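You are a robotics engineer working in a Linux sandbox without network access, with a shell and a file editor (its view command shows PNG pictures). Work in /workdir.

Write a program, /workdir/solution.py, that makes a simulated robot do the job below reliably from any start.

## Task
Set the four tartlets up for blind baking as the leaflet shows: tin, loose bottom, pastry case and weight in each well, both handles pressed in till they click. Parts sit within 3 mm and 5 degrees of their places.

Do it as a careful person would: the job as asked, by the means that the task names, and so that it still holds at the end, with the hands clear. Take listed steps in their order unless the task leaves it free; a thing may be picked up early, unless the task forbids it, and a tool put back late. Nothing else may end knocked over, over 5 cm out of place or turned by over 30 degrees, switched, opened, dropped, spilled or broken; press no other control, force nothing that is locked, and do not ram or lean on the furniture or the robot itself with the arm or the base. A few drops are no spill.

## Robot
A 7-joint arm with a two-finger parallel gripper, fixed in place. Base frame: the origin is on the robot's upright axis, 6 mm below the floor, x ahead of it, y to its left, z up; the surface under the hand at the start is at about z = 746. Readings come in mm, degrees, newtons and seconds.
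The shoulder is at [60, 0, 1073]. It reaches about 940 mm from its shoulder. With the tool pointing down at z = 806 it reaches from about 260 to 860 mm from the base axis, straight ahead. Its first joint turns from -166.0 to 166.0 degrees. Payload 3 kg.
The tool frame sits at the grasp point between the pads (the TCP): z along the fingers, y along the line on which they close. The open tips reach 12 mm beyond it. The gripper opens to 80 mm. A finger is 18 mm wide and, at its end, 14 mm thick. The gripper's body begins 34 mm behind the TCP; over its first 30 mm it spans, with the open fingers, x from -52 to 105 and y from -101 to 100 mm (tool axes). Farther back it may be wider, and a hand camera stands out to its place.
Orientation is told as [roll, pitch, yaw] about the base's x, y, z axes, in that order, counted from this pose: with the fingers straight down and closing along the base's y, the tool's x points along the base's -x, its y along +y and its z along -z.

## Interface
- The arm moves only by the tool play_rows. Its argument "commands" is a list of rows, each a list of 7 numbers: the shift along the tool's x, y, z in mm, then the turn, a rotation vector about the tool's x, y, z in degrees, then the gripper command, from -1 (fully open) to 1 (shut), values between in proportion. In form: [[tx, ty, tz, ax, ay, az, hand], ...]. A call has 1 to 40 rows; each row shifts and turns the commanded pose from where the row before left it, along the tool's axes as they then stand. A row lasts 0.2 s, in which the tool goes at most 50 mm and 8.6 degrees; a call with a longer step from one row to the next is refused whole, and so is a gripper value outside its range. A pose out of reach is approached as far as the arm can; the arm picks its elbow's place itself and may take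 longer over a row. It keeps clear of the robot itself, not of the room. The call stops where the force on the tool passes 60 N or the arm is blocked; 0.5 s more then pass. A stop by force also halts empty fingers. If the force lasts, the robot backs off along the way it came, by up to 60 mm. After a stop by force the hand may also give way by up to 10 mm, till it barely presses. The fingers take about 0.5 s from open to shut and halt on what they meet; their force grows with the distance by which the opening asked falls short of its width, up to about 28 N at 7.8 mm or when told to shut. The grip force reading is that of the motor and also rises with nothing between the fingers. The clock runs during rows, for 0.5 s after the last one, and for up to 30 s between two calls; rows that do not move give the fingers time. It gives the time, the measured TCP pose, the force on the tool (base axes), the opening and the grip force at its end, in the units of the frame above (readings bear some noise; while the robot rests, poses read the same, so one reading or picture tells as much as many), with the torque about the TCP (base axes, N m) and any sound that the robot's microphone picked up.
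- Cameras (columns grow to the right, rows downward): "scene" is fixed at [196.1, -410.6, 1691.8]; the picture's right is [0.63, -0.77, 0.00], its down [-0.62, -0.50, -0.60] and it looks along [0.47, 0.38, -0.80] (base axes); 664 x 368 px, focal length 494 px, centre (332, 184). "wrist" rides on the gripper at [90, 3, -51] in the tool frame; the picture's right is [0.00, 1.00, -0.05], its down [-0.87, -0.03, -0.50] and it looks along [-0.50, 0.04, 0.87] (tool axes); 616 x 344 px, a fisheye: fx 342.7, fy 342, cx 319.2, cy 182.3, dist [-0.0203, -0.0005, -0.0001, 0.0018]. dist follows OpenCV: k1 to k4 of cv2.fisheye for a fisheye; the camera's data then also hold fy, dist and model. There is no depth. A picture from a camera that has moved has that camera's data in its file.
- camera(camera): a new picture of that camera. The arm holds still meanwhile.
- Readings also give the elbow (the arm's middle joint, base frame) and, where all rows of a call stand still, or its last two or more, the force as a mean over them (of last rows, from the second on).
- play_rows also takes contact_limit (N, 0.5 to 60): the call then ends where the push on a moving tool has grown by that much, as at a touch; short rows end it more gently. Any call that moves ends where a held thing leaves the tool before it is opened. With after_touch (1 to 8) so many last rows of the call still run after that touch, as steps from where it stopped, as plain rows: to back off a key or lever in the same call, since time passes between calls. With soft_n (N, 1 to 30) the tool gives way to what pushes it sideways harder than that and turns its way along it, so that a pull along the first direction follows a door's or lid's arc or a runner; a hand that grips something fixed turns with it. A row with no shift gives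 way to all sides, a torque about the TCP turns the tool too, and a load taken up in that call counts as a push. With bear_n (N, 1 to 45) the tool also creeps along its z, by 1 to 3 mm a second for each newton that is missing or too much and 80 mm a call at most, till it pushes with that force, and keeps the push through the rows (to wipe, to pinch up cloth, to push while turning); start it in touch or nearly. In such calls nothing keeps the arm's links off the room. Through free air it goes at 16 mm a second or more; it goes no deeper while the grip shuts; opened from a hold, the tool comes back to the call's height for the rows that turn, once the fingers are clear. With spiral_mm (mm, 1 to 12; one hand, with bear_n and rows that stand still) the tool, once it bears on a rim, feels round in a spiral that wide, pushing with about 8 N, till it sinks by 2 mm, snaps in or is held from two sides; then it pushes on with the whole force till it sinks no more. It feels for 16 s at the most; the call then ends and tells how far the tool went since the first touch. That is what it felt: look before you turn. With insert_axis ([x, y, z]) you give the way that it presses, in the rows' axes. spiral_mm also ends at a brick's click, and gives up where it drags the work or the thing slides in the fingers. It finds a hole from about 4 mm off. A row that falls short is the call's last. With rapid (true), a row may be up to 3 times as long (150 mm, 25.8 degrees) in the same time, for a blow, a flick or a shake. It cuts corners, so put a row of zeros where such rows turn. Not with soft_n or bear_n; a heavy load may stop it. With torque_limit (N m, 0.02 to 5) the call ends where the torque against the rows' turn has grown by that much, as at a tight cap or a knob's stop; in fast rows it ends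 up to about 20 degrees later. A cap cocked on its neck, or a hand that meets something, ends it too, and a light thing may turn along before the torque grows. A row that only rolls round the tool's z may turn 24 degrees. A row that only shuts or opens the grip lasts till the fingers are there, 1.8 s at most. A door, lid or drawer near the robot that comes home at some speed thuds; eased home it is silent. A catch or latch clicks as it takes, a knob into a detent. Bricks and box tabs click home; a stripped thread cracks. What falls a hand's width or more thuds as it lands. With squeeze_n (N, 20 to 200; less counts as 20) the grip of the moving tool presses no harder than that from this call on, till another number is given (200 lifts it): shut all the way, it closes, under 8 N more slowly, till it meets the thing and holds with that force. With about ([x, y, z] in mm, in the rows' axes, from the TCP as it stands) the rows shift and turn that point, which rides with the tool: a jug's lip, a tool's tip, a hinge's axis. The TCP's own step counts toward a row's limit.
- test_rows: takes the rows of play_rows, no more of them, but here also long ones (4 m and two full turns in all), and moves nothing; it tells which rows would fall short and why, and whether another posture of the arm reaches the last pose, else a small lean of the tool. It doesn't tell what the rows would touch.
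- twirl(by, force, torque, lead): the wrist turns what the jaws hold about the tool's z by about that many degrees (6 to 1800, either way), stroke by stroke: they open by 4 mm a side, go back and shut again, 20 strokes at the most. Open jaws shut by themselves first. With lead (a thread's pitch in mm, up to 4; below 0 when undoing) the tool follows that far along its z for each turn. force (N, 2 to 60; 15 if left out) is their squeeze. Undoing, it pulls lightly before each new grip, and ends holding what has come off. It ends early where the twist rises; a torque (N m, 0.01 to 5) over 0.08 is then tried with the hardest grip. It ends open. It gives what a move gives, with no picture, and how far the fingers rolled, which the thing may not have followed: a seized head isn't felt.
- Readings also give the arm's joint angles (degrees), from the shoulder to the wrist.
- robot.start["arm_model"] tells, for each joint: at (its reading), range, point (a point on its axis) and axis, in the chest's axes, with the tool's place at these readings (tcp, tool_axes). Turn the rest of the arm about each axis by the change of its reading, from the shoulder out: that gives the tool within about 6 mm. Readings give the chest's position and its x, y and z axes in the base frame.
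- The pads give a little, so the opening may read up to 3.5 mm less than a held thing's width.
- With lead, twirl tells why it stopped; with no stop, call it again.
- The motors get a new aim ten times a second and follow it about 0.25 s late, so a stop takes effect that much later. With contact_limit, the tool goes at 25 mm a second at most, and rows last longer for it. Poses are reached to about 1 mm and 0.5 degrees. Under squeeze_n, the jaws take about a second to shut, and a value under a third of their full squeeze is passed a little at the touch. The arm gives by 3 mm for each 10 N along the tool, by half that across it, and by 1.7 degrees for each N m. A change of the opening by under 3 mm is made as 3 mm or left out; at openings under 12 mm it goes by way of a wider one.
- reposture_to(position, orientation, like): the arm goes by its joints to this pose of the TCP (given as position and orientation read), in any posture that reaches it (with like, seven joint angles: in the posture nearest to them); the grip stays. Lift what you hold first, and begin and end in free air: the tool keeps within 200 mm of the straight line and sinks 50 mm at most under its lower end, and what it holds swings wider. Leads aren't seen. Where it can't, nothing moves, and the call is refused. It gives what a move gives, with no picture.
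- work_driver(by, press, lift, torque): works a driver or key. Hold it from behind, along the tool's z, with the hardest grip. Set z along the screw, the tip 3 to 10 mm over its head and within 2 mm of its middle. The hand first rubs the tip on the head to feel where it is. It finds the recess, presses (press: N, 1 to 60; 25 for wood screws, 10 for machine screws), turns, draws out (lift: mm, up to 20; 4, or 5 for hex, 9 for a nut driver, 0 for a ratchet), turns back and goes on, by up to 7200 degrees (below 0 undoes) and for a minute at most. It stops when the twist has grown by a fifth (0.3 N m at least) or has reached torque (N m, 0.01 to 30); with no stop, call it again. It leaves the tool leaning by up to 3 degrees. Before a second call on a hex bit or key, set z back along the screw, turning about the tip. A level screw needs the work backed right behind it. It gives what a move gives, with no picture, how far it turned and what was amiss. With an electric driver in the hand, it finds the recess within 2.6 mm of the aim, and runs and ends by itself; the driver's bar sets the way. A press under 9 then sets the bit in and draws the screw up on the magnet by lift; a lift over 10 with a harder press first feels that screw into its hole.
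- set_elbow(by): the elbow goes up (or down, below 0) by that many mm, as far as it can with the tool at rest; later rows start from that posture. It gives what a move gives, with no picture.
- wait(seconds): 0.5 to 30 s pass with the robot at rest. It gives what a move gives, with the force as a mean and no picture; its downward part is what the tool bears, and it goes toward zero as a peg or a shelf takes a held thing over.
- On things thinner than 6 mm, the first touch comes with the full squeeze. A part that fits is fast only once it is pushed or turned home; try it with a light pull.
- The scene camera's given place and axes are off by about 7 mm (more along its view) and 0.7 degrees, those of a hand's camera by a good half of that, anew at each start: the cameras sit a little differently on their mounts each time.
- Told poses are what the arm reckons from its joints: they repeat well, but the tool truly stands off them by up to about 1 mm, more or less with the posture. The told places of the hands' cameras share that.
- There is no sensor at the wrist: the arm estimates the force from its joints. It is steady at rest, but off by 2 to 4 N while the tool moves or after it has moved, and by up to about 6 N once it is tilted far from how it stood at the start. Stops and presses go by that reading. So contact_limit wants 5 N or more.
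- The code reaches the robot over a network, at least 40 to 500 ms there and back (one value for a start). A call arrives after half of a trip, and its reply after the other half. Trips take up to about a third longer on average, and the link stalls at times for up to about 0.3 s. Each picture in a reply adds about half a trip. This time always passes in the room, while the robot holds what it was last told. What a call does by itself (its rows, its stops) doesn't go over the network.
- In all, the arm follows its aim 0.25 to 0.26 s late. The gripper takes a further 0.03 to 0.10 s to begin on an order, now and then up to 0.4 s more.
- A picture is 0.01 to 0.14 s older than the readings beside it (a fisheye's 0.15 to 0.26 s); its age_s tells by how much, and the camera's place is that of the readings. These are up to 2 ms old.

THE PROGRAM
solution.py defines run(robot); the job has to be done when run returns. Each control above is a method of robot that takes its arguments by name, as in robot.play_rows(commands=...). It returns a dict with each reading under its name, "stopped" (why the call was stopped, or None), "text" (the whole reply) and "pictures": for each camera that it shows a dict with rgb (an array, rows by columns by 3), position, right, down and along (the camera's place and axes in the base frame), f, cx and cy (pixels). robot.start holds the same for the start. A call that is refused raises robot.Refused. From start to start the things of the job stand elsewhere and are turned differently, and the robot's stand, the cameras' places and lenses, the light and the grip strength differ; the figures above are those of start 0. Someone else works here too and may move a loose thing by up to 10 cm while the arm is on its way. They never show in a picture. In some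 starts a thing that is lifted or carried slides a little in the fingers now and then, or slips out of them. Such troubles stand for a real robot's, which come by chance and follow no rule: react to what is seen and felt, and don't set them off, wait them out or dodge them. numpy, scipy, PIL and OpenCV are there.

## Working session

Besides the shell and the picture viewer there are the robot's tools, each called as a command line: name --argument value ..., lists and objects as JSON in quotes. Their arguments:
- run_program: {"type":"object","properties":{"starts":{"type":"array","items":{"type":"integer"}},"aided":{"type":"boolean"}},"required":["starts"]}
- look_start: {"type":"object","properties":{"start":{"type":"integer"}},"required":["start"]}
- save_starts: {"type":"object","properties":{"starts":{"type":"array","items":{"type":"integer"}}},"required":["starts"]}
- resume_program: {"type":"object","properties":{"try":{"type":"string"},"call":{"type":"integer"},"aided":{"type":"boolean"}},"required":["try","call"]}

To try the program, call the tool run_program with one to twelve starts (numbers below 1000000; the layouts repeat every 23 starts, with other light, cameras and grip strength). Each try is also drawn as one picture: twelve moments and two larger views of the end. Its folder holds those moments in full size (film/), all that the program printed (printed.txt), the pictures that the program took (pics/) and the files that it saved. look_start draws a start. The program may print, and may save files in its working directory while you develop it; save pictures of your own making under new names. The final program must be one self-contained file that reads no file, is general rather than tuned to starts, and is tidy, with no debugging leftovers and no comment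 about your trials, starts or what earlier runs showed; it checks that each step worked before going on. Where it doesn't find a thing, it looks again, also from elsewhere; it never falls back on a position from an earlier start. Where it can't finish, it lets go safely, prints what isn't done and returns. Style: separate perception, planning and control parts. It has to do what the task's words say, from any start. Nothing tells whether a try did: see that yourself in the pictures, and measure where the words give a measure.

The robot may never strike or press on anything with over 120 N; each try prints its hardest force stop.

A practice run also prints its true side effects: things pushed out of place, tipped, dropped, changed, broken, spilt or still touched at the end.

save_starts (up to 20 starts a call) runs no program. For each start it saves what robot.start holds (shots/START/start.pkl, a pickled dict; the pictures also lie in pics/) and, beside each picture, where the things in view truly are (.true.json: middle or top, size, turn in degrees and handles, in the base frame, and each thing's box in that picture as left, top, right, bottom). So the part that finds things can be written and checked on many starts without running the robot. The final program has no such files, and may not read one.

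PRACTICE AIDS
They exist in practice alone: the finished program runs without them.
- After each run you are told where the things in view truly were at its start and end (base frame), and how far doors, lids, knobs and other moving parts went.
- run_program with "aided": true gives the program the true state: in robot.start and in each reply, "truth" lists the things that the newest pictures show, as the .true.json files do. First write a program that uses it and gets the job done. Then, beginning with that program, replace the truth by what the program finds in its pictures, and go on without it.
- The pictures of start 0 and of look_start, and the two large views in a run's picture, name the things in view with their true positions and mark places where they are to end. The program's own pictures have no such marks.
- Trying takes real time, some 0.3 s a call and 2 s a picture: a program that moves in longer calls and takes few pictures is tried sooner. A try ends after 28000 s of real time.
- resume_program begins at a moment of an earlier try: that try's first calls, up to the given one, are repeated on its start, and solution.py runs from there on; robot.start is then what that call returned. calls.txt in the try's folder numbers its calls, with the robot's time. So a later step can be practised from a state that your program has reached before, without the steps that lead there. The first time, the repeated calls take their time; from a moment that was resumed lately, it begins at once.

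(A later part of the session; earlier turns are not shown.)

```bash
cd /workdir; grep -n "PART <square case" runs/009_start1/out.txt | head -1; awk '/PART <square case/{p=1} p' runs/009_start1/out.txt | grep -v "    pic" | cut -c1-200 | head -130
```

```text
240:PART <square case [  86.5 -166.4    3.4] tilt 0.0 yaw 11.2 s1.21>
PART <square case [  86.5 -166.4    3.4] tilt 0.0 yaw 11.2 s1.21>
  plan cost 4.1 w52.0 o67 pick [  86.5 -166.4   19.5] lean 0 tw 11 place [ 39.  -39.   32.5] lean 0 tw 0
    t302 n11 [  86.7 -166.6   64.8] lean 0 tw 11 e0.3/0.3 F[-2.6, 1.5, 0.6] w66.9 g0.0   
  refit [54] <square case [  86.5 -166.4    3.4] tilt 0.0 yaw 11.2 s1.21> -> <square case [  86.2 -166.6    3.5] tilt 0.0 yaw 11.2 s1.46> ERR [0.6 0.  0.6] tilt 0 dyaw 0 
    t304 n1 [  86.3 -166.2   45.1] lean 0 tw 11 e0.6/0.4 F[-1.3, 1.7, 1.3] w66.9 g0.1 feel  
    t306 n1 [  85.4 -166.7   19.7] lean 0 tw 11 e0.8/0.2 F[-0.7, 1.2, 0.7] w66.9 g0.0 feel  
    t308 n1 [  85.5 -166.7   20. ] lean 0 tw 11 e0.3/0.5 F[-1.3, 1.7, 2.7] w47.6 g3.6  STOP stopped in row 1: the held thing left the tool; the commanded pose is now the measured one 
    t309 n2 [  85.4 -167.1   49.5] lean 0 tw 11 e0.6/0.1 F[-1.9, 0.7, -1.2] w47.6 g3.8   
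    t311 n9 [ 39.  -38.7  67.4] lean 0 tw 0 e0.3/0.2 F[-1.6, 1.0, -1.0] w47.6 g3.1   
  inhand 55 <square case [ 42.5 -39.1  49.1] tilt 1.8 yaw -2.4 s1.05> (array([-2.5, -0.1,  1.8]), array([ 1. , -1.1,  2.7])) ERR [ 3.1  0.2 -0.8] tilt 0 dyaw -2
    t313 n1 [ 36.  -40.   49.9] lean 2 tw 2 e1.1/0.5 F[-1.9, 1.4, 1.0] w47.6 g3.5 feel  
    t315 n1 [ 35.9 -38.2  33. ] lean 2 tw 3 e1.0/0.3 F[-3.3, 1.1, 0.2] w47.6 g3.5 feel  
    t316 n1 [ 35.9 -38.2  33.2] lean 2 tw 3 e0.2/0.0 F[-3.2, 1.1, 0.2] w56.6 g0.1   
    t317 n2 [ 36.1 -39.4  78.8] lean 2 tw 3 e0.6/0.5 F[-0.6, 0.4, 1.0] w56.6 g0.1   
  refit [56] <square case [ 39.  -39.   13.9] tilt 0.0 yaw 0.0 s1.46> -> <square case [ 38.8 -38.7  13.9] tilt 0.0 yaw 1.6 s1.49> ERR [ 0.5 -0.6 -0. ] tilt 0 dyaw 1 
PART <square case [  60.4 -361.7    3.6] tilt 0.0 yaw 2.6 s1.02>
  plan cost 7.6 w52.0 o67 pick [  60.3 -360.5   19.6] lean 10 tw 93 place [-39.   40.1  33.9] lean 10 tw 90
    t322 n17 [  61.1 -360.8   63. ] lean 10 tw 92 e1.8/0.4 F[-2.9, 1.0, -1.2] w66.6 g0.2   
  refit [57] <square case [  60.4 -361.7    3.6] tilt 0.0 yaw 2.6 s1.02> -> <square case [  60.1 -362.     3.6] tilt 0.0 yaw 2.6 s1.20> ERR [0.1 0.3 0.7] tilt 0 dyaw -0 
    t324 n1 [  60.2 -360.5   45.4] lean 10 tw 93 e0.9/0.3 F[-2.8, -1.3, -0.8] w66.6 g0.2 feel  
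    t326 n1 [  59.8 -360.9   19.4] lean 10 tw 93 e0.4/0.3 F[-2.9, 0.4, 0.1] w66.6 g0.0 feel  
    t327 n1 [  60.2 -360.9   19.8] lean 10 tw 93 e0.6/0.0 F[-2.7, 0.3, 1.9] w47.0 g3.6  STOP stopped in row 1: the held thing left the tool; the commanded pose is now the measured one 
    t328 n2 [  60.1 -360.9   50.5] lean 10 tw 93 e0.7/0.1 F[-2.5, 0.8, -1.0] w47.0 g3.9   
    t333 n20 [-39.4  40.   67.8] lean 10 tw 90 e1.2/0.2 F[-2.9, 1.1, 0.7] w47.0 g4.4   
  inhand 58 <square case [-39.1  41.1  49.5] tilt 1.9 yaw -3.2 s0.91> (array([-2.4,  0.1,  1.7]), array([ 1.3, -0.6,  3.4])) ERR [ 0.1  2.6 -1.4] tilt 0 dyaw -3
    t335 n1 [-38.7  38.   51. ] lean 11 tw 93 e0.3/0.2 F[-4.4, -0.6, 1.3] w47.0 g4.5 feel  
    t336 n1 [-39.1  38.   34. ] lean 11 tw 94 e0.8/0.3 F[-3.2, -0.4, 1.2] w47.0 g3.8 feel  
    t338 n1 [-39.   37.9  34.2] lean 11 tw 94 e0.2/0.0 F[-3.2, -0.3, 1.3] w57.1 g0.0   
    t339 n2 [-37.6  38.2  79.4] lean 11 tw 94 e0.3/0.0 F[-3.4, 0.9, 0.3] w57.1 g0.0   
  refit [59] <square case [-39.   39.   13.9] tilt 0.0 yaw 0.0 s1.20> -> <square case [-39.1  37.   14.2] tilt 0.0 yaw 2.9 s1.27> ERR [ 0.5 -0.6  0.3] tilt 0 dyaw -0 
PART <round case [ 56.1 178.4   3.6] tilt 0.0 yaw 0.4 s1.33>
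  plan cost 2.4 w51.9 o67 pick [ 56.1 178.4  19.7] lean 0 tw 30 place [39. 39. 34.] lean 0 tw 30
    t343 n13 [ 57.  178.4  65. ] lean 0 tw 30 e1.0/0.4 F[-1.0, 1.8, 0.7] w67.2 g0.1   
  refit [60] <round case [ 56.1 178.4   3.6] tilt 0.0 yaw 0.4 s1.33> -> <round case [ 55.5 178.6   3.7] tilt 0.0 yaw 0.2 s1.32> ERR [-0.   0.3  0.8] tilt 0 dyaw 0 
    t345 n1 [ 55.6 178.8  45.2] lean 0 tw 30 e0.5/0.3 F[-2.6, 1.8, 1.7] w67.2 g0.0 feel  
    t347 n1 [ 55.4 178.2  19. ] lean 0 tw 31 e0.9/0.3 F[-1.6, 1.8, 0.0] w67.2 g0.2 feel  
    t349 n1 [ 55.5 178.3  19.4] lean 0 tw 31 e0.4/0.0 F[-1.3, 2.0, 0.4] w48.7 g2.3  STOP stopped in row 1: the held thing left the tool; the commanded pose is now the measured one 
    t350 n2 [ 55.1 178.4  49.2] lean 0 tw 31 e0.4/0.0 F[-1.5, 1.6, -1.6] w48.7 g2.6  STOP stopped in row 2: the held thing left the tool; the commanded pose is now the measured one 
    t352 n9 [38.7 38.7 69. ] lean 0 tw 30 e0.5/0.1 F[-2.1, 0.5, 0.9] w48.7 g2.6   
  inhand 61 <round case [41.1 40.3 51.2] tilt 1.9 yaw -0.2 s1.10> (array([-2.3,  0.1,  2.1]), array([-0.2, -1.7, -0.1])) ERR [ 2.2  1.3 -1.7] tilt 0 dyaw 0
    t355 n1 [37.6 38.7 50.7] lean 2 tw 30 e1.2/0.2 F[-2.3, 0.7, 1.3] w48.7 g2.6 feel  
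    t356 n1 [37.1 37.  50.6] lean 2 tw 30 e0.8/0.2 F[-2.5, 0.4, 0.9] w48.7 g2.7 feel  
    t357 n1 [36.8 37.6 33.5] lean 1 tw 30 e0.9/0.4 F[-2.8, 0.8, 0.2] w48.7 g2.6 feel  
    t358 n1 [36.7 37.7 33.6] lean 1 tw 30 e0.2/0.0 F[-2.7, 1.0, 0.3] w56.6 g0.1   
    t360 n2 [36.3 37.8 78.7] lean 1 tw 30 e0.4/0.0 F[-1.3, -0.9, -0.3] w56.6 g0.0   
  refit [62] <round case [39.  39.  13.9] tilt 0.0 yaw -0.2 s1.32> -> <round case [37.9 38.7 14.1] tilt 0.0 yaw -0.3 s1.42> ERR [ 0.2 -0.5  0.2] tilt 0 dyaw 0 
PART <round case [ 53.6 366.4   3.4] tilt 0.0 yaw -2.1 s1.08>
  plan cost 36.4 w51.9 o67 pick [ 50.4 365.7  18.7] lean 30 tw -167 place [-40.6 -41.8  36.1] lean 30 tw -120
    t370 n29 [ 51.2 365.8  64.7] lean 30 tw -167 e1.3/0.2 F[-1.4, 1.2, 3.2] w66.6 g0.1   
  refit [63] <round case [ 53.6 366.4   3.4] tilt 0.0 yaw -2.1 s1.08> -> <round case [ 52.6 365.9   3.6] tilt 0.0 yaw -2.1 s1.22> ERR [ 0.1 -0.1  0.8] tilt 0 dyaw 0 
    t372 n1 [ 48.9 365.6  42.3] lean 30 tw -167 e1.7/0.3 F[-1.5, -0.2, 0.1] w66.6 g0.1 feel  
    t373 n1 [ 49.6 365.1  44.2] lean 30 tw -167 e0.4/0.5 F[-1.8, 0.9, -0.4] w66.6 g0.0 feel  
    t375 n1 [ 49.7 364.6  19.2] lean 30 tw -167 e0.7/0.4 F[-0.6, 1.8, 0.9] w66.6 g0.0 feel  
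    t376 n1 [ 49.4 364.9  19.1] lean 30 tw -167 e0.4/0.5 F[-0.5, 1.3, 0.3] w45.6 g5.2  STOP stopped in row 1: the held thing left the tool; the commanded pose is now the measured one 
    t378 n2 [ 49.1 365.   48.6] lean 30 tw -167 e0.6/0.1 F[-0.9, 2.1, 1.1] w48.7 g0.0   
    t390 n51 [ 42.8 240.6 152.8] lean 57 tw -87 e1.2/0.4 F[2.2, 2.2, 2.4] w48.7 g0.0   
    t394 n13 [  3.9 335.9 192.4] lean 21 tw -35 e0.8/0.4 F[-0.6, 2.5, 0.6] w48.7 g0.1   
    t398 n11 [ 12.1 378.8 191. ] lean 19 tw -82 e0.1/0.4 F[-0.2, 0.3, 0.2] w48.7 g0.1   
  FIND [64, 65, 66] ['round case'] ['<round case [ 52.5 365.3   3.2] tilt 0.0 yaw 0.3 s1.26>ERR [ 0.  -0.7  0.3] tilt 0 dyaw -0']
Trying again: the round case slipped
PART <round case [ 52.5 365.3   3.2] tilt 0.0 yaw 0.3 s1.26>
  plan cost 34.3 w51.9 o67 pick [ 49.4 364.5  18.4] lean 30 tw -165 place [-40.6 -41.8  36.1] lean 30 tw -120
    t412 n45 [ 48.7 364.6  64. ] lean 30 tw -165 e0.9/0.3 F[0.6, 1.5, 0.5] w66.6 g0.1   
  refit [67] <round case [ 52.5 365.3   3.2] tilt 0.0 yaw 0.3 s1.26> -> <round case [ 52.1 365.6   3.4] tilt 0.0 yaw 0.3 s1.24> ERR [-0.4 -0.4  0.5] tilt 0 dyaw -0 
    t414 n1 [ 48.9 365.   42.5] lean 30 tw -165 e1.1/0.3 F[-0.8, 1.3, -0.7] w66.6 g0.1 feel  
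    t416 n1 [ 49.3 364.5  19.1] lean 30 tw -165 e0.6/0.3 F[0.4, 1.9, 1.6] w66.6 g0.0 feel  
    t417 n1 [ 49.2 364.6  19. ] lean 30 tw -165 e0.2/0.1 F[0.5, 1.8, 1.5] w46.8 g3.7  STOP stopped in row 1: the held thing left the tool; the commanded pose is now the measured one 
    t419 n2 [ 49.2 364.3  48.6] lean 30 tw -165 e0.6/0.1 F[-1.8, 1.0, -0.8] w46.8 g3.9   
    t434 n66 [-41.2 -41.4  70.7] lean 30 tw -120 e0.8/0.1 F[-0.4, 2.6, 2.1] w46.8 g3.9   
  inhand 68 <round case [-40.  -38.5  55.8] tilt 2.8 yaw 41.2 s0.87> (array([ 0.4,  0.1, -0.6]), array([ 0.3, -0.3,  4.5])) ERR [-0.2  0.   0.9] tilt 0 dyaw -0
    t436 n1 [-40.6 -41.7  53.4] lean 30 tw -119 e0.3/0.2 F[0.1, 1.8, 1.9] w46.8 g4.2 feel  
    t437 n1 [-41.3 -41.5  37.1] lean 30 tw -119 e0.5/0.1 F[0.1, 2.9, 0.8] w46.8 g3.8 feel  
    t438 n1 [-41.3 -41.5  37.2] lean 30 tw -119 e0.1/0.0 F[0.0, 3.0, 1.1] w56.8 g0.0   
    t439 n2 [-43.8 -40.9  82.2] lean 30 tw -119 e0.8/0.0 F[-0.8, 3.1, 2.0] w56.8 g0.0   
  refit [69] <round case [-39.  -39.   13.9] tilt 0.0 yaw 41.2 s1.24> -> <round case [-38.7 -39.   14.1] tilt 0.0 yaw 41.2 s1.33> ERR [ 0.1 -0.3  0.2] tilt 0 dyaw 0 
PART <square weight [-130.  -109.2   11.6] tilt 0.0 yaw 55.1 s1.02>
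  plan cost 2.9 w16.6 o32 pick [-130.  -109.2   25.9] lean 0 tw -35 place [ 39.  -39.   39.5] lean 0 tw 0
    t444 n16 [-129.5 -109.1   71.1] lean 0 tw -35 e0.6/0.3 F[-1.5, 0.3, 0.8] w31.9 g0.0   
  refit [70] <square weight [-130.  -109.2   11.6] tilt 0.0 yaw 55.1 s1.02> -> <square weight [-130.2 -109.2   11.5] tilt 0.0 yaw 55.2 s1.20> ERR [0.7 0.2 0.6] tilt 0 dyaw 0 
    t446 n1 [-130.2 -108.2   51. ] lean 0 tw -35 e1.0/0.4 F[-2.4, 0.7, 0.4] w31.9 g0.1 feel  
    t448 n1 [-130.5 -109.1   25.2] lean 0 tw -35 e0.7/0.3 F[-1.0, 2.4, -0.3] w31.9 g0.1 feel  
    t449 n1 [-130.5 -109.6   25.5] lean 0 tw -35 e0.6/0.5 F[-0.3, 2.2, -0.2] w15.1 g56.7   
    t450 n2 [-130.2 -109.8   56. ] lean 0 tw -35 e0.6/0.0 F[-1.5, 1.9, 1.7] w15.1 g56.8   
    t453 n11 [ 39.1 -39.6  73.5] lean 0 tw -0 e1.2/0.5 F[-0.8, 1.3, -2.4] w15.1 g57.2   
  inhand 71 <square weight [ 38.5 -39.6  60.6] tilt 2.1 yaw 88.5 s0.80> (array([ 1., -0., -1.]), array([ 0. , -2. ,  1.1])) ERR [0.2 0.4 1.7] tilt 0 dyaw -1
    t455 n1 [ 40.5 -38.8  54.6] lean 2 tw 1 e0.7/0.3 F[-0.5, 1.7, -1.6] w15.1 g57.3 feel  
    t457 n1 [ 40.3 -39.3  38.9] lean 2 tw 1 e0.8/0.2 F[-1.4, 1.4, 2.5] w15.1 g57.3 feel  
    t458 n1 [ 40.1 -39.2  37.7] lean 2 tw 1 e1.2/0.1 F[-1.2, 1.6, 0.7] w25.2 g0.0   
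    t459 n2 [ 39.4 -40.4  81.5] lean 2 tw 1 e1.6/0.0 F[-1.4, 0.8, -0.6] w25.2 g0.1   
  refit [72] <square weight [ 39.  -39.   24.2] tilt 0.0 yaw 90.0 s1.20> -> <square weight [ 40.9 -39.   24.3] tilt 0.0 yaw 91.2 s1.24> ERR [1.5 0.2 0.4] tilt 0 dyaw 0 
PART <square weight [  -2.6 -254.4   11.1] tilt 0.0 yaw -44.8 s1.09>
  plan cost 3.8 w16.6 o32 pick [  -2.6 -254.4   25.4] lean 0 tw 45 place [-39.   39.   39.5] lean 0 tw 90
    t463 n12 [  -2.6 -253.8   71. ] lean 0 tw 45 e0.9/0.2 F[0.1, -0.2, 1.2] w31.1 g0.0   
  refit [73] <square weight [  -2.6 -254.4   11.1] tilt 0.0 yaw -44.8 s1.09> -> <square weight [  -2.9 -254.2   11.2] tilt 0.0 yaw -44.9 s1.15> ERR [-0.2  0.4  0.3] tilt 0 dyaw 0 
    t465 n1 [  -2.8 -253.7   50.9] lean 0 tw 45 e0.7/0.2 F[-0.3, 2.8, 0.8] w31.1 g0.1 feel  
    t467 n1 [  -3.3 -254.5   24.9] lean 0 tw 45 e0.8/0.4 F[-0.9, 1.2, -1.2] w31.1 g0.1 feel  
    t468 n1 [  -3.4 -254.5   25. ] lean 0 tw 45 e0.1/0.0 F[-0.7, 0.9, -0.8] w15.1 g57.8   
    t469 n2 [  -3.3 -254.9   55.3] lean 0 tw 45 e0.5/0.1 F[-2.9, 2.0, -0.2] w15.1 g57.2   
    t472 n14 [-38.7  39.7  74.5] lean 0 tw 90 e0.7/0.1 F[-1.0, 0.3, -1.5] w15.1 g56.9   
  inhand 74 <square weight [-38.6  39.8  60.4] tilt 1.5 yaw 0.7 s0.89> (array([ 0.8, -0.1,  0.3]), array([ 0.1, -1.9, -0.6])) ERR [-0.3  0.2  0.5] tilt 1 dyaw 1
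    t474 n1 [-38.9  39.1  54.8] lean 2 tw 89 e0.6/0.2 F[-1.2, 0.3, 0.5] w15.1 g57.3 feel  
    t476 n1 [-39.5  39.3  39.1] lean 2 tw 89 e0.5/0.4 F[-1.8, 2.2, 0.8] w15.1 g57.6 feel  
    t477 n1 [-39.4  39.2  39.4] lean 2 tw 89 e0.3/0.0 F[-1.6, 2.0, 1.1] w25.2 g0.1   
    t478 n2 [-39.5  39.2  84.9] lean 2 tw 89 e0.8/0.0 F[-2.1, 2.7, 1.3] w25.2 g0.1   
  refit [75] <square weight [-39.   39.   24.2] tilt 0.0 yaw 0.0 s1.15> -> <square weight [-39.1  39.3  24.3] tilt 0.0 yaw 0.0 s1.07> ERR [0.3 0.7 0.3] tilt 0 dyaw 1 
PART <round weight [-146.3 -249.9   11.2] tilt 0.0 yaw 0.1 s1.01>
  plan cost 3.0 w16.6 o32 pick [-146.3 -249.9   25.5] lean 0 tw 90 place [-39.  -39.   39.5] lean 0 tw 90
    t484 n15 [-146.8 -249.3   69.4] lean 0 tw 90 e1.3/0.5 F[-1.2, 1.5, 0.3] w31.1 g0.1   
  refit [76] <round weight [-146.3 -249.9   11.2] tilt 0.0 yaw 0.1 s1.01> -> <round weight [-147.1 -249.5   11.3] tilt 0.0 yaw 0.2 s1.00> ERR [-0.4  0.1  0.4] tilt 0 dyaw -0 
    t485 n1 [-147.1 -249.    50.3] lean 0 tw 90 e0.6/0.2 F[0.0, 1.6, 0.6] w31.1 g0.0 feel  
    t487 n1 [-147.4 -249.7   26.3] lean 0 tw 90 e0.8/0.2 F[-0.8, 2.1, 0.9] w31.1 g0.1 feel  
    t488 n1 [-147.5 -249.7   26.3] lean 0 tw 90 e0.1/0.0 F[-1.0, 2.2, 1.0] w15.4 g57.4   
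    t490 n2 [-147.3 -249.7   55.8] lean 0 tw 90 e0.5/0.0 F[-1.4, 1.5, -0.9] w15.4 g57.5   
    t493 n12 [-38.9 -39.1  74.1] lean 0 tw 90 e0.4/0.4 F[-2.1, -1.0, -0.3] w15.4 g56.9   
  inhand 77 <round weight [-38.9 -38.9  59.3] tilt 1.4 yaw -0.5 s0.78> (array([ 0.3, -0. , -0.1]), array([-0.2, -1.6,  0. ])) ERR [-0.1 -0.2  0.3] tilt 1 dyaw 0
    t495 n1 [-38.6 -38.9  56. ] lean 2 tw 90 e0.4/0.0 F[-1.5, 0.4, 0.6] w15.4 g57.0 feel  
    t496 n1 [-39.1 -39.   40.1] lean 2 tw 90 e0.2/0.2 F[0.1, -0.8, -0.6] w15.4 g57.1 feel  
    t497 n1 [-39.  -38.9  40. ] lean 2 tw 90 e0.2/0.1 F[0.1, -0.8, -0.2] w25.2 g0.0   
    t498 n2 [-39.4 -39.3  84.9] lean 2 tw 90 e0.5/0.0 F[-1.4, 2.0, 0.0] w25.2 g0.0   
  refit [78] <round weight [-39.  -39.   24.2] tilt 0.0 yaw -0.5 s1.00> -> <round weight [-38.4 -38.6  24.3] tilt 0.0 yaw -0.4 s1.08> ERR [0.4 1.1 0.3] tilt 0 dyaw 0 
PART <round weight [  -3.7 -333.3   11.4] tilt 0.0 yaw 0.3 s1.06>
  plan cost 4.2 w16.6 o32 pick [  -3.7 -333.3   25.7] lean 0 tw 90 place [39.  39.  39.5] lean 0 tw 90
    t503 n14 [  -1.8 -332.8   70.8] lean 0 tw 91 e2.0/0.3 F[-0.2, 0.2, 0.3] w31.4 g0.0   
  refit [79] <round weight [  -3.7 -333.3   11.4] tilt 0.0 yaw 0.3 s1.06> -> <round weight [  -4.2 -333.6   11.4] tilt 0.0 yaw 0.3 s1.05> ERR [ 0.  -0.9  0.5] tilt 0 dyaw -0 
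    t505 n1 [  -4.5 -333.3   50.9] lean 0 tw 91 e0.5/0.3 F[-1.4, 0.8, 1.2] w31.4 g0.0 feel  
    t507 n1 [  -4.5 -334.3   25.5] lean 0 tw 90 e0.8/0.4 F[-1.3, 1.7, 0.4] w31.4 g0.0 feel  
    t508 n1 [  -4.4 -333.3   25.4] lean 0 tw 90 e1.0/0.0 F[-1.2, 1.4, 0.8] w15.4 g56.6   
    t510 n2 [  -4.4 -333.9   55.1] lean 0 tw 90 e0.7/0.0 F[-1.6, 1.6, 1.6] w15.4 g56.9   
    t514 n19 [37.6 39.2 76.6] lean 0 tw 90 e2.5/0.5 F[-1.5, 1.3, -0.5] w15.4 g57.0   
  inhand 80 <round weight [37.6 39.9 62.9] tilt 2.3 yaw 0.6 s0.80> (array([-0.4,  0.1, -0.3]), array([-0.5, -1.9,  0.1])) ERR [-0.3 -0.3  1. ] tilt 0 dyaw -0
```

View /workdir/runs/009_start1/film.png

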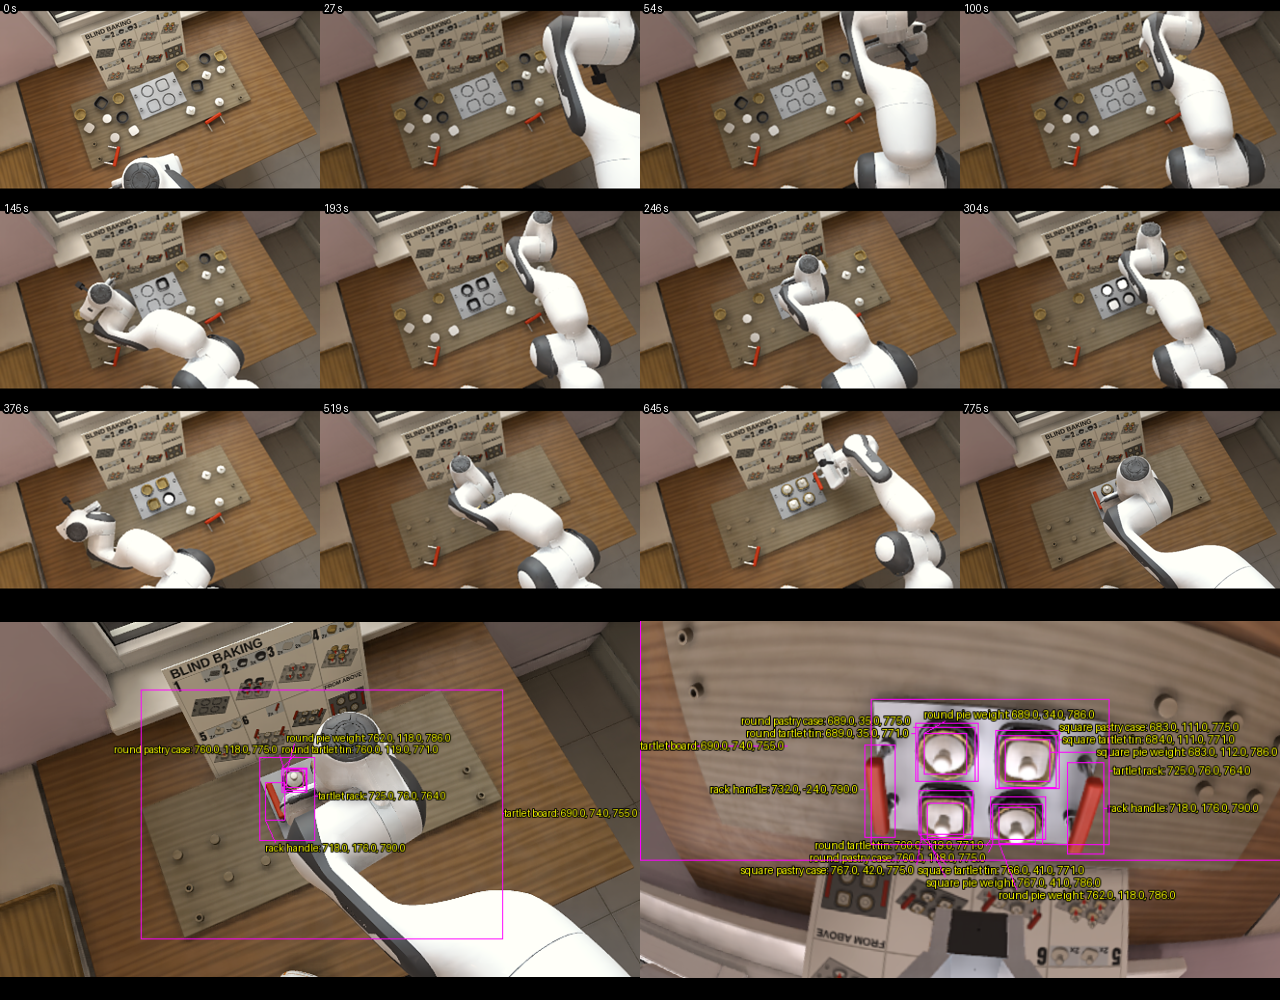

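```bash
cd /workdir; awk '/PART <handle/{p=1} p' runs/009_start1/out.txt | grep -v "    pic" | cut -c1-190 | head -150
```

```text
PART <handle [-224.3 -191.6   -6.5] tilt 75.4 yaw 98.7 s1.09>
  plan cost 7.1 w5.9 o21 pick [-229.3 -156.7   -0.6] lean 11 tw -171 place [ -35.  -106.8   31.7] lean 65 tw -90
    t530 n36 [-254.4 -234.3   88. ] lean 33 tw -131 e1.4/0.2 F[0.0, 1.1, -1.4] w21.3 g0.0   
    t542 n48 [-229.  -155.2   44.9] lean 11 tw -171 e0.7/0.1 F[-1.6, 2.3, 0.4] w21.3 g0.0   
  refit [82, 83] <handle [-224.3 -191.6   -6.5] tilt 75.4 yaw 98.7 s1.09> -> <handle [-225.  -192.4   -7. ] tilt 73.3 yaw 99.1 s0.97>  
    t544 n1 [-231.3 -156.3   23.1] lean 9 tw -171 e0.8/0.4 F[-2.2, 0.1, 1.6] w21.3 g0.0 feel  
    t546 n1 [-229.7 -157.1   -1.1] lean 8 tw -171 e1.0/0.4 F[-2.9, 2.4, 3.6] w21.3 g0.1 feel  
    t547 n1 [-230.1 -158.2   -1.2] lean 8 tw -171 e1.2/0.0 F[-1.5, 2.1, 2.2] w6.4 g56.9   
    t548 n2 [-230.9 -156.4   28.6] lean 8 tw -171 e0.9/0.1 F[-1.1, 2.3, -1.1] w6.4 g57.1   
    t558 n43 [ -35.  -106.5   66.4] lean 65 tw -90 e0.4/0.4 F[0.7, 1.6, 1.5] w6.4 g57.2   
  inhand 84 <handle [ -0.2 -98.   62.7] tilt 3.8 yaw -176.4 s1.30> (array([-0.7,  0.3, -0.2]), array([ 3.1, -3.4, -1.1])) 
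    t560 n1 [ -35.3 -106.    48.5] lean 69 tw -94 e0.5/0.4 F[1.8, 2.7, 0.9] w6.4 g57.1 feel  
    t561 n1 [ -35.3 -106.    48.5] lean 69 tw -93 e0.5/0.2 F[1.6, 2.4, 1.0] w6.4 g57.1 feel  
    t563 n1 [ -35.4 -108.1   38.8] lean 69 tw -93 e6.4/0.2 F[0.8, 1.0, 2.2] w6.4 g56.8 feel STOP stopped in row 1: the force on the tool changed by as much as was asked; the commanded pos 
    t564 n1 [ -34.8 -107.    39. ] lean 69 tw -93 e1.3/0.0 F[1.3, 1.8, 1.6] w15.4 g0.1   
    t565 n1 [ -36.5 -134.8   49.7] lean 69 tw -93 e0.2/0.1 F[1.8, 2.6, 2.1] w15.4 g0.1   
    t566 n2 [ -36.9 -135.    94.4] lean 69 tw -93 e0.6/0.1 F[0.7, 3.6, 2.3] w15.4 g0.1   
  refit [85] <handle [   0.  -100.    28.5] tilt 0.0 yaw -180.0 s0.97> -> None  [ 0.7 -0.1 13.9  2.3]
    t569 n7 [  -1.3 -184.8   90.6] lean 57 tw -87 e0.3/0.3 F[-0.2, 1.3, 1.7] w15.4 g0.0   
    t573 n13 [  -3.5 -130.1  131.8] lean 21 tw -34 e0.6/0.5 F[1.3, 2.7, 2.5] w15.4 g0.0   
    t576 n9 [ 28.3 -94.2 129.6] lean 15 tw -52 e1.0/0.2 F[-3.1, 0.2, 0.5] w15.4 g0.0   
  refit [86, 87, 88] <handle [   0.  -100.    28.5] tilt 0.0 yaw -180.0 s0.97> -> None  [1.1 0.2 9.4 3.3]
    t581 n18 [  13.2 -139.5  192.9] lean 16 tw 52 e0.7/0.1 F[-2.3, 1.2, -1.3] w15.4 g0.1   
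    t584 n9 [-54.  -63.3 190.1] lean 19 tw 36 e0.5/0.6 F[-2.9, 0.4, -0.4] w15.4 g0.0   
    t589 n17 [ 20.1 -54.6 190.1] lean 15 tw -52 e0.6/0.5 F[-0.5, 1.6, -0.4] w15.4 g0.1   
  FIND [89, 90, 91] ['handle'] ['<handle [-17.7 -93.3  18.1] tilt 89.9 yaw -157.7 s0.99>']
PART <handle [-17.7 -93.3  18.1] tilt 89.9 yaw -157.7 s0.99>
  plan cost 17.4 w5.9 o21 pick [ 18.8 -96.5  32.9] lean 26 tw -65 place [-158.9   32.1    9.5] lean 22 tw 60
    t593 n9 [   9.1 -139.2  111.9] lean 32 tw -65 e0.8/0.3 F[0.3, 2.4, 1.7] w21.3 g0.1   
    t596 n7 [   9.  -100.3   76.3] lean 26 tw -65 e0.5/0.3 F[0.2, 0.9, 1.2] w21.3 g0.0   
  refit [92, 93] <handle [-17.7 -93.3  18.1] tilt 89.9 yaw -157.7 s0.99> -> <handle [-17.6 -93.6  17.7] tilt 90.4 yaw -158.0 s0.93>  
    t598 n1 [ 13.9 -98.8  56.4] lean 24 tw -66 e0.7/0.3 F[1.5, 1.9, 3.2] w21.3 g0.0 feel  
    t600 n1 [ 19.8 -96.9  32.1] lean 25 tw -66 e0.8/0.3 F[2.2, 0.7, 2.0] w21.3 g0.0 feel  
    t601 n1 [ 19.6 -97.   31.8] lean 25 tw -66 e0.4/0.0 F[2.1, 0.9, 2.2] w6.4 g57.2   
    t602 n2 [ 13.4 -99.   60.4] lean 25 tw -66 e0.9/0.1 F[0.3, 1.5, -0.2] w6.4 g57.0   
    t608 n24 [-158.6   32.6   44.6] lean 22 tw 60 e0.6/0.1 F[-4.0, 1.6, 0.3] w6.4 g57.3   
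  inhand 94 <handle [-138.    -0.8   35.4] tilt 88.2 yaw -29.8 s1.12> (array([ 1.2, -0.2,  0.3]), array([-4.6,  2. , -2. ])) 
    t610 n1 [-158.    33.1   27.1] lean 21 tw 59 e0.5/0.1 F[-3.4, 1.0, -0.9] w6.4 g57.8 feel  
    t610 n1 [-158.    33.    26.9] lean 21 tw 59 e0.6/0.1 F[-3.4, 0.9, -0.9] w6.4 g57.3 feel  
    t611 n1 [-158.7   34.6   26.6] lean 21 tw 59 e1.2/0.4 F[-4.3, 0.5, -0.3] w6.4 g57.5 feel  
    t613 n1 [-158.5   33.3   11. ] lean 21 tw 59 e0.4/0.2 F[-2.4, 1.4, -0.7] w6.4 g56.5 feel  
    t614 n1 [-158.3   33.4   11.5] lean 21 tw 59 e0.6/0.0 F[-2.4, 1.6, -0.4] w15.4 g0.1   
    t615 n2 [-161.9   35.3   55.3] lean 21 tw 59 e1.2/0.1 F[-2.9, 1.4, 0.4] w15.4 g0.2   
  refit [95] <handle [-137.    -0.     1.5] tilt 90.0 yaw -30.0 s0.93> -> <handle [-136.7   -0.1    1.5] tilt 90.0 yaw -30.7 s0.88>  
    t618 n8 [-114.8    0.8  104.7] lean 17 tw 52 e0.6/0.3 F[-1.1, 1.9, 0.8] w15.4 g0.1   
    t621 n9 [-145.1   36.9  102.1] lean 19 tw 35 e0.4/0.4 F[-3.8, 0.0, 0.1] w15.4 g0.0   
    t625 n12 [-92.9  35.9  89. ] lean 32 tw -14 e0.7/0.5 F[-4.7, 0.1, -1.2] w15.4 g0.1   
  refit [96, 97, 98] <handle [-136.7   -0.1    1.5] tilt 90.0 yaw -30.7 s0.88> -> <handle [-136.4   -0.4    1. ] tilt 90.0 yaw -30.1 s0.96>  
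PART <handle [-136.4   -0.4    1. ] tilt 90.0 yaw -30.1 s0.96>
  plan cost 12.9 w5.9 o21 pick [-167.7   15.2   10.7] lean 25 tw 60 place [  35.  -106.8   31.7] lean 65 tw -90
    t628 n9 [-88.8  21.6  94.9] lean 32 tw 20 e0.3/0.3 F[-3.4, 0.9, -0.9] w21.3 g0.1   
    t632 n13 [-167.8   15.9   55.2] lean 25 tw 60 e0.8/0.2 F[0.5, 1.1, 0.7] w21.3 g0.1   
  refit [99, 100] <handle [-136.4   -0.4    1. ] tilt 90.0 yaw -30.1 s0.96> -> <handle [-136.2   -0.     0.8] tilt 90.0 yaw -29.9 s1.03>  
    t634 n1 [-167.1   15.    35.6] lean 25 tw 60 e0.8/0.4 F[-0.1, 0.8, 1.0] w21.3 g0.0 feel  
    t636 n1 [-168.4   16.    10.5] lean 25 tw 60 e0.9/0.3 F[-0.2, 3.4, 0.4] w21.3 g0.1 feel  
    t637 n1 [-168.4   15.8   10.5] lean 25 tw 60 e0.2/0.0 F[0.1, 3.6, 0.3] w6.4 g56.7   
    t638 n2 [-168.1   15.6   40.6] lean 25 tw 60 e0.5/0.1 F[-0.5, 2.0, -0.3] w6.4 g57.1   
    t645 n30 [  35.3 -107.    67. ] lean 65 tw -90 e0.5/0.3 F[0.9, 1.8, 1.5] w6.4 g57.1   
  inhand 101 <handle [  0.2 -96.3  64. ] tilt 2.8 yaw 179.1 s1.38> (array([ 0.5, -0.2,  0.3]), array([-1.2,  1.8, -1.2])) 
    t647 n1 [  35.  -109.3   47.4] lean 63 tw -90 e0.9/0.2 F[1.4, 0.9, 0.9] w6.2 g57.3 feel  
    t648 n1 [  35.3 -110.9   47.4] lean 63 tw -90 e0.7/0.2 F[1.2, 1.4, 0.9] w6.2 g56.9 feel  
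    t649 n1 [  35.6 -110.    47.9] lean 63 tw -90 e0.5/0.5 F[1.2, 0.9, 0.4] w6.2 g57.1 feel  
    t650 n1 [  35.1 -109.9   31.1] lean 63 tw -90 e0.6/0.2 F[1.0, 1.5, 1.4] w6.2 g57.3 feel  
    t652 n1 [  35.1 -109.9   31.2] lean 63 tw -90 e0.1/0.0 F[1.0, 1.6, 1.8] w15.4 g0.1   
    t653 n1 [  35.8 -136.8   44.5] lean 63 tw -90 e0.2/0.0 F[0.8, 1.0, 1.7] w15.4 g0.1   
    t654 n2 [  37.1 -137.3   89.6] lean 63 tw -91 e0.6/0.1 F[2.4, 1.6, 2.1] w15.4 g0.1   
  refit [102] <handle [   0.  -100.    28.5] tilt 0.0 yaw -180.0 s1.03> -> <handle [ -1.2 -99.8  25. ] tilt 3.2 yaw -179.3 s1.27>  
    t657 n7 [  -2.6 -184.4   86.8] lean 57 tw -87 e0.2/0.1 F[1.5, 2.0, 1.5] w15.4 g0.1   
    t661 n13 [  -3.9 -129.6  128.9] lean 21 tw -34 e1.0/0.2 F[0.2, 3.8, 0.0] w15.4 g0.1   
    t664 n9 [ 27.2 -94.3 125.4] lean 15 tw -52 e0.8/0.2 F[-2.4, 2.9, -1.1] w15.4 g0.0   
  refit [103, 104, 105] <handle [ -1.2 -99.8  25. ] tilt 3.2 yaw -179.3 s1.27> -> <handle [ -0.1 -99.8  28. ] tilt 2.1 yaw 179.9 s1.11>  
    t668 n12 [   0.7 -101.1  103.2] lean 0 tw 0 e0.6/0.2 F[-0.8, -0.9, 0.7] w0.0 g40.2   
    t670 n1 [   0.3 -102.1   76.3] lean 0 tw -0 e0.9/0.3 F[-1.1, 0.3, 1.4] w0.0 g39.5 feel  
    t671 n1 [   0.4 -101.1   69.1] lean 0 tw -0 e5.1/0.2 F[-2.3, 0.4, 1.0] w0.0 g40.4 feel STOP stopped in row 1: the force on the tool changed by as much as was asked; the commanded pos 
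    t672 n1 [   0.6 -101.2   69.1] lean 0 tw -0 e2.0/0.1 F[-2.7, 0.5, 3.9] w0.0 g40.2   
    t673 n1 [   0.8 -101.2   69.1] lean 0 tw -0 e2.0/0.0 F[-4.3, 0.5, 7.4] w0.0 g40.2   
    t674 n1 [   0.6 -101.4   69. ] lean 0 tw -0 e1.9/0.0 F[-5.8, 0.9, 10.6] w0.0 g40.4   
    t675 n1 [   0.8 -101.1   69. ] lean 0 tw -0 e2.0/0.0 F[-5.7, 0.5, 14.3] w0.0 g40.3   
    t676 n1 [   0.9 -101.4   68.9] lean 0 tw -0 e1.9/0.1 F[-6.0, 1.2, 17.9] w0.0 g40.3   
    t677 n1 [   1.2 -101.3   68.9] lean 0 tw -0 e2.0/0.1 F[-8.5, 0.3, 21.6] w0.0 g40.1   
    t678 n1 [   0.5 -101.1   67.8] lean 0 tw -0 e1.1/0.0 F[-12.5, 1.4, 24.8] w0.0 g40.0   HEARD: snap
    t679 n2 [   0.5 -101.4  125.5] lean 0 tw 0 e12.3/0.4 F[-1.6, 1.6, 0.7] w0.0 g39.8   
PART <handle [-175.5  296.8    1. ] tilt 90.0 yaw 145.9 s1.09>
  plan cost 30.3 w14.0 o29 pick [-173.1  269.9    9.7] lean 20 tw -34 place [-132.7  -26.7    9.6] lean 20 tw -30
    t685 n19 [-124.7  306.4   93.4] lean 33 tw 6 e1.6/0.1 F[-1.9, 2.5, 0.7] w29.1 g0.1   
    t688 n11 [-173.3  269.6   54.5] lean 20 tw -34 e0.4/0.4 F[-1.3, 0.4, -0.1] w29.1 g0.1   
  refit [106, 107] <handle [-175.5  296.8    1. ] tilt 90.0 yaw 145.9 s1.09> -> <handle [-175.6  296.9    0.7] tilt 90.0 yaw 145.7 s0.88>  
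    t690 n1 [-172.8  270.1   34.1] lean 20 tw -34 e0.7/0.1 F[-0.2, 0.5, 0.7] w29.1 g0.0 feel  
    t692 n1 [-173.5  270.2    9. ] lean 20 tw -34 e0.4/0.4 F[-0.8, 1.4, 0.0] w29.1 g0.1 feel  
    t693 n1 [-173.5  270.     9.2] lean 20 tw -34 e0.3/0.1 F[-1.1, 1.1, 0.1] w15.1 g56.8   
    t694 n2 [-174.   269.1   39. ] lean 20 tw -34 e0.9/0.1 F[-1.7, 1.7, 0.0] w15.1 g56.8   
    t698 n16 [-133.7  -26.9   45.2] lean 20 tw -31 e1.1/0.6 F[-1.3, 2.5, 1.7] w15.1 g56.7   
  inhand 108 <handle [-138.1    0.1   36.7] tilt 88.7 yaw 149.3 s0.91> (array([ 0.6,  0.1, -0.1]), array([0.9, 1. , 0.5])) 
    t700 n1 [-131.7  -26.6   26.7] lean 19 tw -29 e0.9/0.3 F[-0.7, 2.0, -0.2] w15.1 g57.3 feel  
    t701 n1 [-133.3  -27.    26.7] lean 19 tw -29 e0.9/0.3 F[-1.1, 1.9, -0.3] w15.1 g56.4 feel  
    t702 n1 [-131.9  -26.4   27.7] lean 19 tw -30 e1.2/0.4 F[-2.5, 1.9, -0.7] w15.1 g57.2 feel  
    t704 n1 [-132.6  -26.9   10.8] lean 19 tw -29 e0.2/0.3 F[-1.6, 0.6, 1.3] w15.1 g57.1 feel  
    t705 n1 [-132.7  -27.1   10.8] lean 19 tw -29 e0.2/0.2 F[-1.4, 0.6, -0.2] w23.0 g0.0   
    t706 n2 [-133.5  -28.5   55.3] lean 19 tw -29 e0.7/0.1 F[-1.2, -0.2, 0.8] w23.0 g0.0   
  refit [109] <handle [-137.    -0.     1.5] tilt 90.0 yaw 150.0 s0.88> -> <handle [-137.    -0.9    1.2] tilt 90.0 yaw 150.0 s0.95>  
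    t710 n11 [-93.9 -28.6  92.8] lean 34 tw 14 e0.7/0.3 F[0.4, -1.0, -0.2] w23.0 g0.0   
    t713 n9 [-132.4    3.7  108.4] lean 6 tw 1 e0.4/0.4 F[-2.2, 0.8, -0.4] w23.0 g0.1   
    t717 n12 [-108.1    4.5  102.3] lean 15 tw -52 e0.5/0.1 F[-2.2, 0.0, 0.9] w23.0 g0.1   
  refit [110, 111, 112] <handle [-137.    -0.9    1.2] tilt 90.0 yaw 150.0 s0.95> -> <handle [-136.8   -0.1    1.1] tilt 90.0 yaw 150.1 s0.95>  
PART <handle [-136.8   -0.1    1.1] tilt 90.0 yaw 150.1 s0.95>
  plan cost 19.8 w5.9 o21 pick [-168.2   15.4   10.7] lean 25 tw 60 place [-35.  106.8  31.7] lean 65 tw 90
    t722 n14 [-89.   22.1  94.3] lean 33 tw 20 e0.6/0.5 F[-3.6, 0.6, 1.2] w19.9 g0.0   
    t726 n13 [-168.6   14.9   55.3] lean 25 tw 60 e0.8/0.5 F[-1.3, 1.4, 0.8] w19.9 g0.1   
  refit [113, 114] <handle [-136.8   -0.1    1.1] tilt 90.0 yaw 150.1 s0.95> -> <handle [-136.7    0.4    1.3] tilt 90.0 yaw 150.3 s1.02>  
    t728 n1 [-168.2   16.2   35.8] lean 25 tw 60 e0.3/0.3 F[-1.9, 2.4, 1.7] w19.9 g0.0 feel  
    t729 n1 [-168.6   15.8   10.5] lean 25 tw 61 e0.6/0.5 F[-0.3, 0.5, 2.0] w19.9 g0.1 feel  
    t730 n1 [-168.7   15.9   10.6] lean 25 tw 61 e0.2/0.1 F[-0.2, 0.4, 1.8] w6.4 g57.0   
    t732 n2 [-168.2   15.6   40.9] lean 25 tw 61 e0.5/0.1 F[2.9, 1.5, -0.3] w6.4 g56.8   
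    t737 n22 [-34.6 107.4  67.3] lean 65 tw 90 e1.0/0.4 F[-5.4, 1.8, 0.3] w6.2 g56.9   
  inhand 115 <handle [ 0.1 97.7 63.6] tilt 1.6 yaw 179.7 s1.41> (array([-0.5, -0.1,  0.5]), array([-1.3, -1. , -0.9])) 
    t739 n1 [-35.5 109.2  48.2] lean 66 tw 90 e0.9/0.3 F[-5.5, 1.0, -0.5] w6.2 g57.1 feel  
    t740 n1 [-35.  109.5  48.2] lean 66 tw 90 e0.4/0.4 F[-4.8, 1.1, -0.2] w6.2 g56.5 feel  
    t741 n1 [-34.  109.1  49.2] lean 66 tw 90 e1.1/0.3 F[-4.7, 0.1, -0.3] w6.2 g57.2 feel  
    t742 n1 [-35.5 110.8  31.6] lean 66 tw 90 e1.7/0.1 F[-5.6, 0.2, 1.4] w6.2 g56.8 feel  
    t744 n1 [-35.4 110.7  31.9] lean 66 tw 90 e0.3/0.0 F[-5.3, 0.1, 1.9] w15.4 g0.0   
    t744 n1 [-36.  136.9  45. ] lean 66 tw 90 e1.7/0.1 F[-5.8, -1.7, -2.4] w15.4 g0.1   
    t746 n2 [-36.8 137.   88.8] lean 66 tw 90 e1.2/0.2 F[-6.0, -0.5, -0.6] w15.4 g0.0   
  refit [116] <handle [  0.  100.   28.5] tilt 0.0 yaw -180.0 s1.02> -> <handle [  1.3 100.   24.5] tilt 4.6 yaw -179.2 s1.27>  
    t749 n12 [-10.9 111.6 129. ] lean 9 tw 88 e1.4/0.1 F[-3.4, 3.3, 0.4] w15.4 g0.0   
    t753 n12 [ -8.1 136.9 125.5] lean 19 tw 35 e0.9/0.1 F[-4.3, 0.4, 0.7] w15.4 g0.1   
    t758 n17 [ 30.7 105.3 124.6] lean 15 tw -52 e0.8/0.2 F[-1.4, 0.6, 0.1] w15.4 g0.0   
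  refit [117, 118, 119] <handle [  1.3 100.   24.5] tilt 4.6 yaw -179.2 s1.27> -> <handle [  0.1 100.   28.6] tilt 0.9 yaw 179.9 s1.03>  
    t762 n12 [  1.   99.7 103.3] lean 0 tw -0 e0.5/0.4 F[-0.6, 1.1, -1.2] w0.0 g40.3   
    t764 n1 [ 1.  99.7 76.7] lean 0 tw -0 e0.4/0.3 F[-1.5, 1.3, -1.3] w0.0 g39.6 feel  
    t765 n1 [  1.3 100.1  69.2] lean 0 tw -0 e4.6/0.3 F[-3.2, 1.5, -0.7] w0.0 g40.3 feel STOP stopped in row 1: the force on the tool changed by as much as was asked; the commanded pos 
    t766 n1 [  1.5 100.   69.2] lean 0 tw -0 e2.0/0.0 F[-3.7, 1.4, 2.1] w0.0 g39.6   
    t767 n1 [  1.2 100.2  69.1] lean 0 tw -0 e1.9/0.1 F[-3.8, 0.8, 5.8] w0.0 g40.0   
    t768 n1 [ 1.4 99.9 69. ] lean 0 tw -0 e1.9/0.1 F[-5.2, 1.2, 9.5] w0.0 g40.1   
    t769 n1 [  1.5 100.4  69. ] lean 0 tw -0 e2.1/0.1 F[-6.0, -0.3, 13.1] w0.0 g40.2   
    t770 n1 [  1.5 100.3  68.9] lean 0 tw -0 e1.9/0.1 F[-6.4, 0.1, 16.7] w0.0 g40.4   
    t771 n1 [  1.3 100.2  67.8] lean 0 tw -0 e0.9/0.0 F[-8.1, -0.7, 19.6] w0.0 g40.0   HEARD: snap
    t772 n2 [  0.7 100.3 126.7] lean 0 tw -0 e11.1/0.1 F[-2.3, 0.8, -0.4] w0.0 g39.9   
    t775 n11 [-108.7    0.   260.2] lean 0 tw 0 e1.3/0.1 F[0.0, 0.8, 0.1] w0.0 g39.1   
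Done.
```

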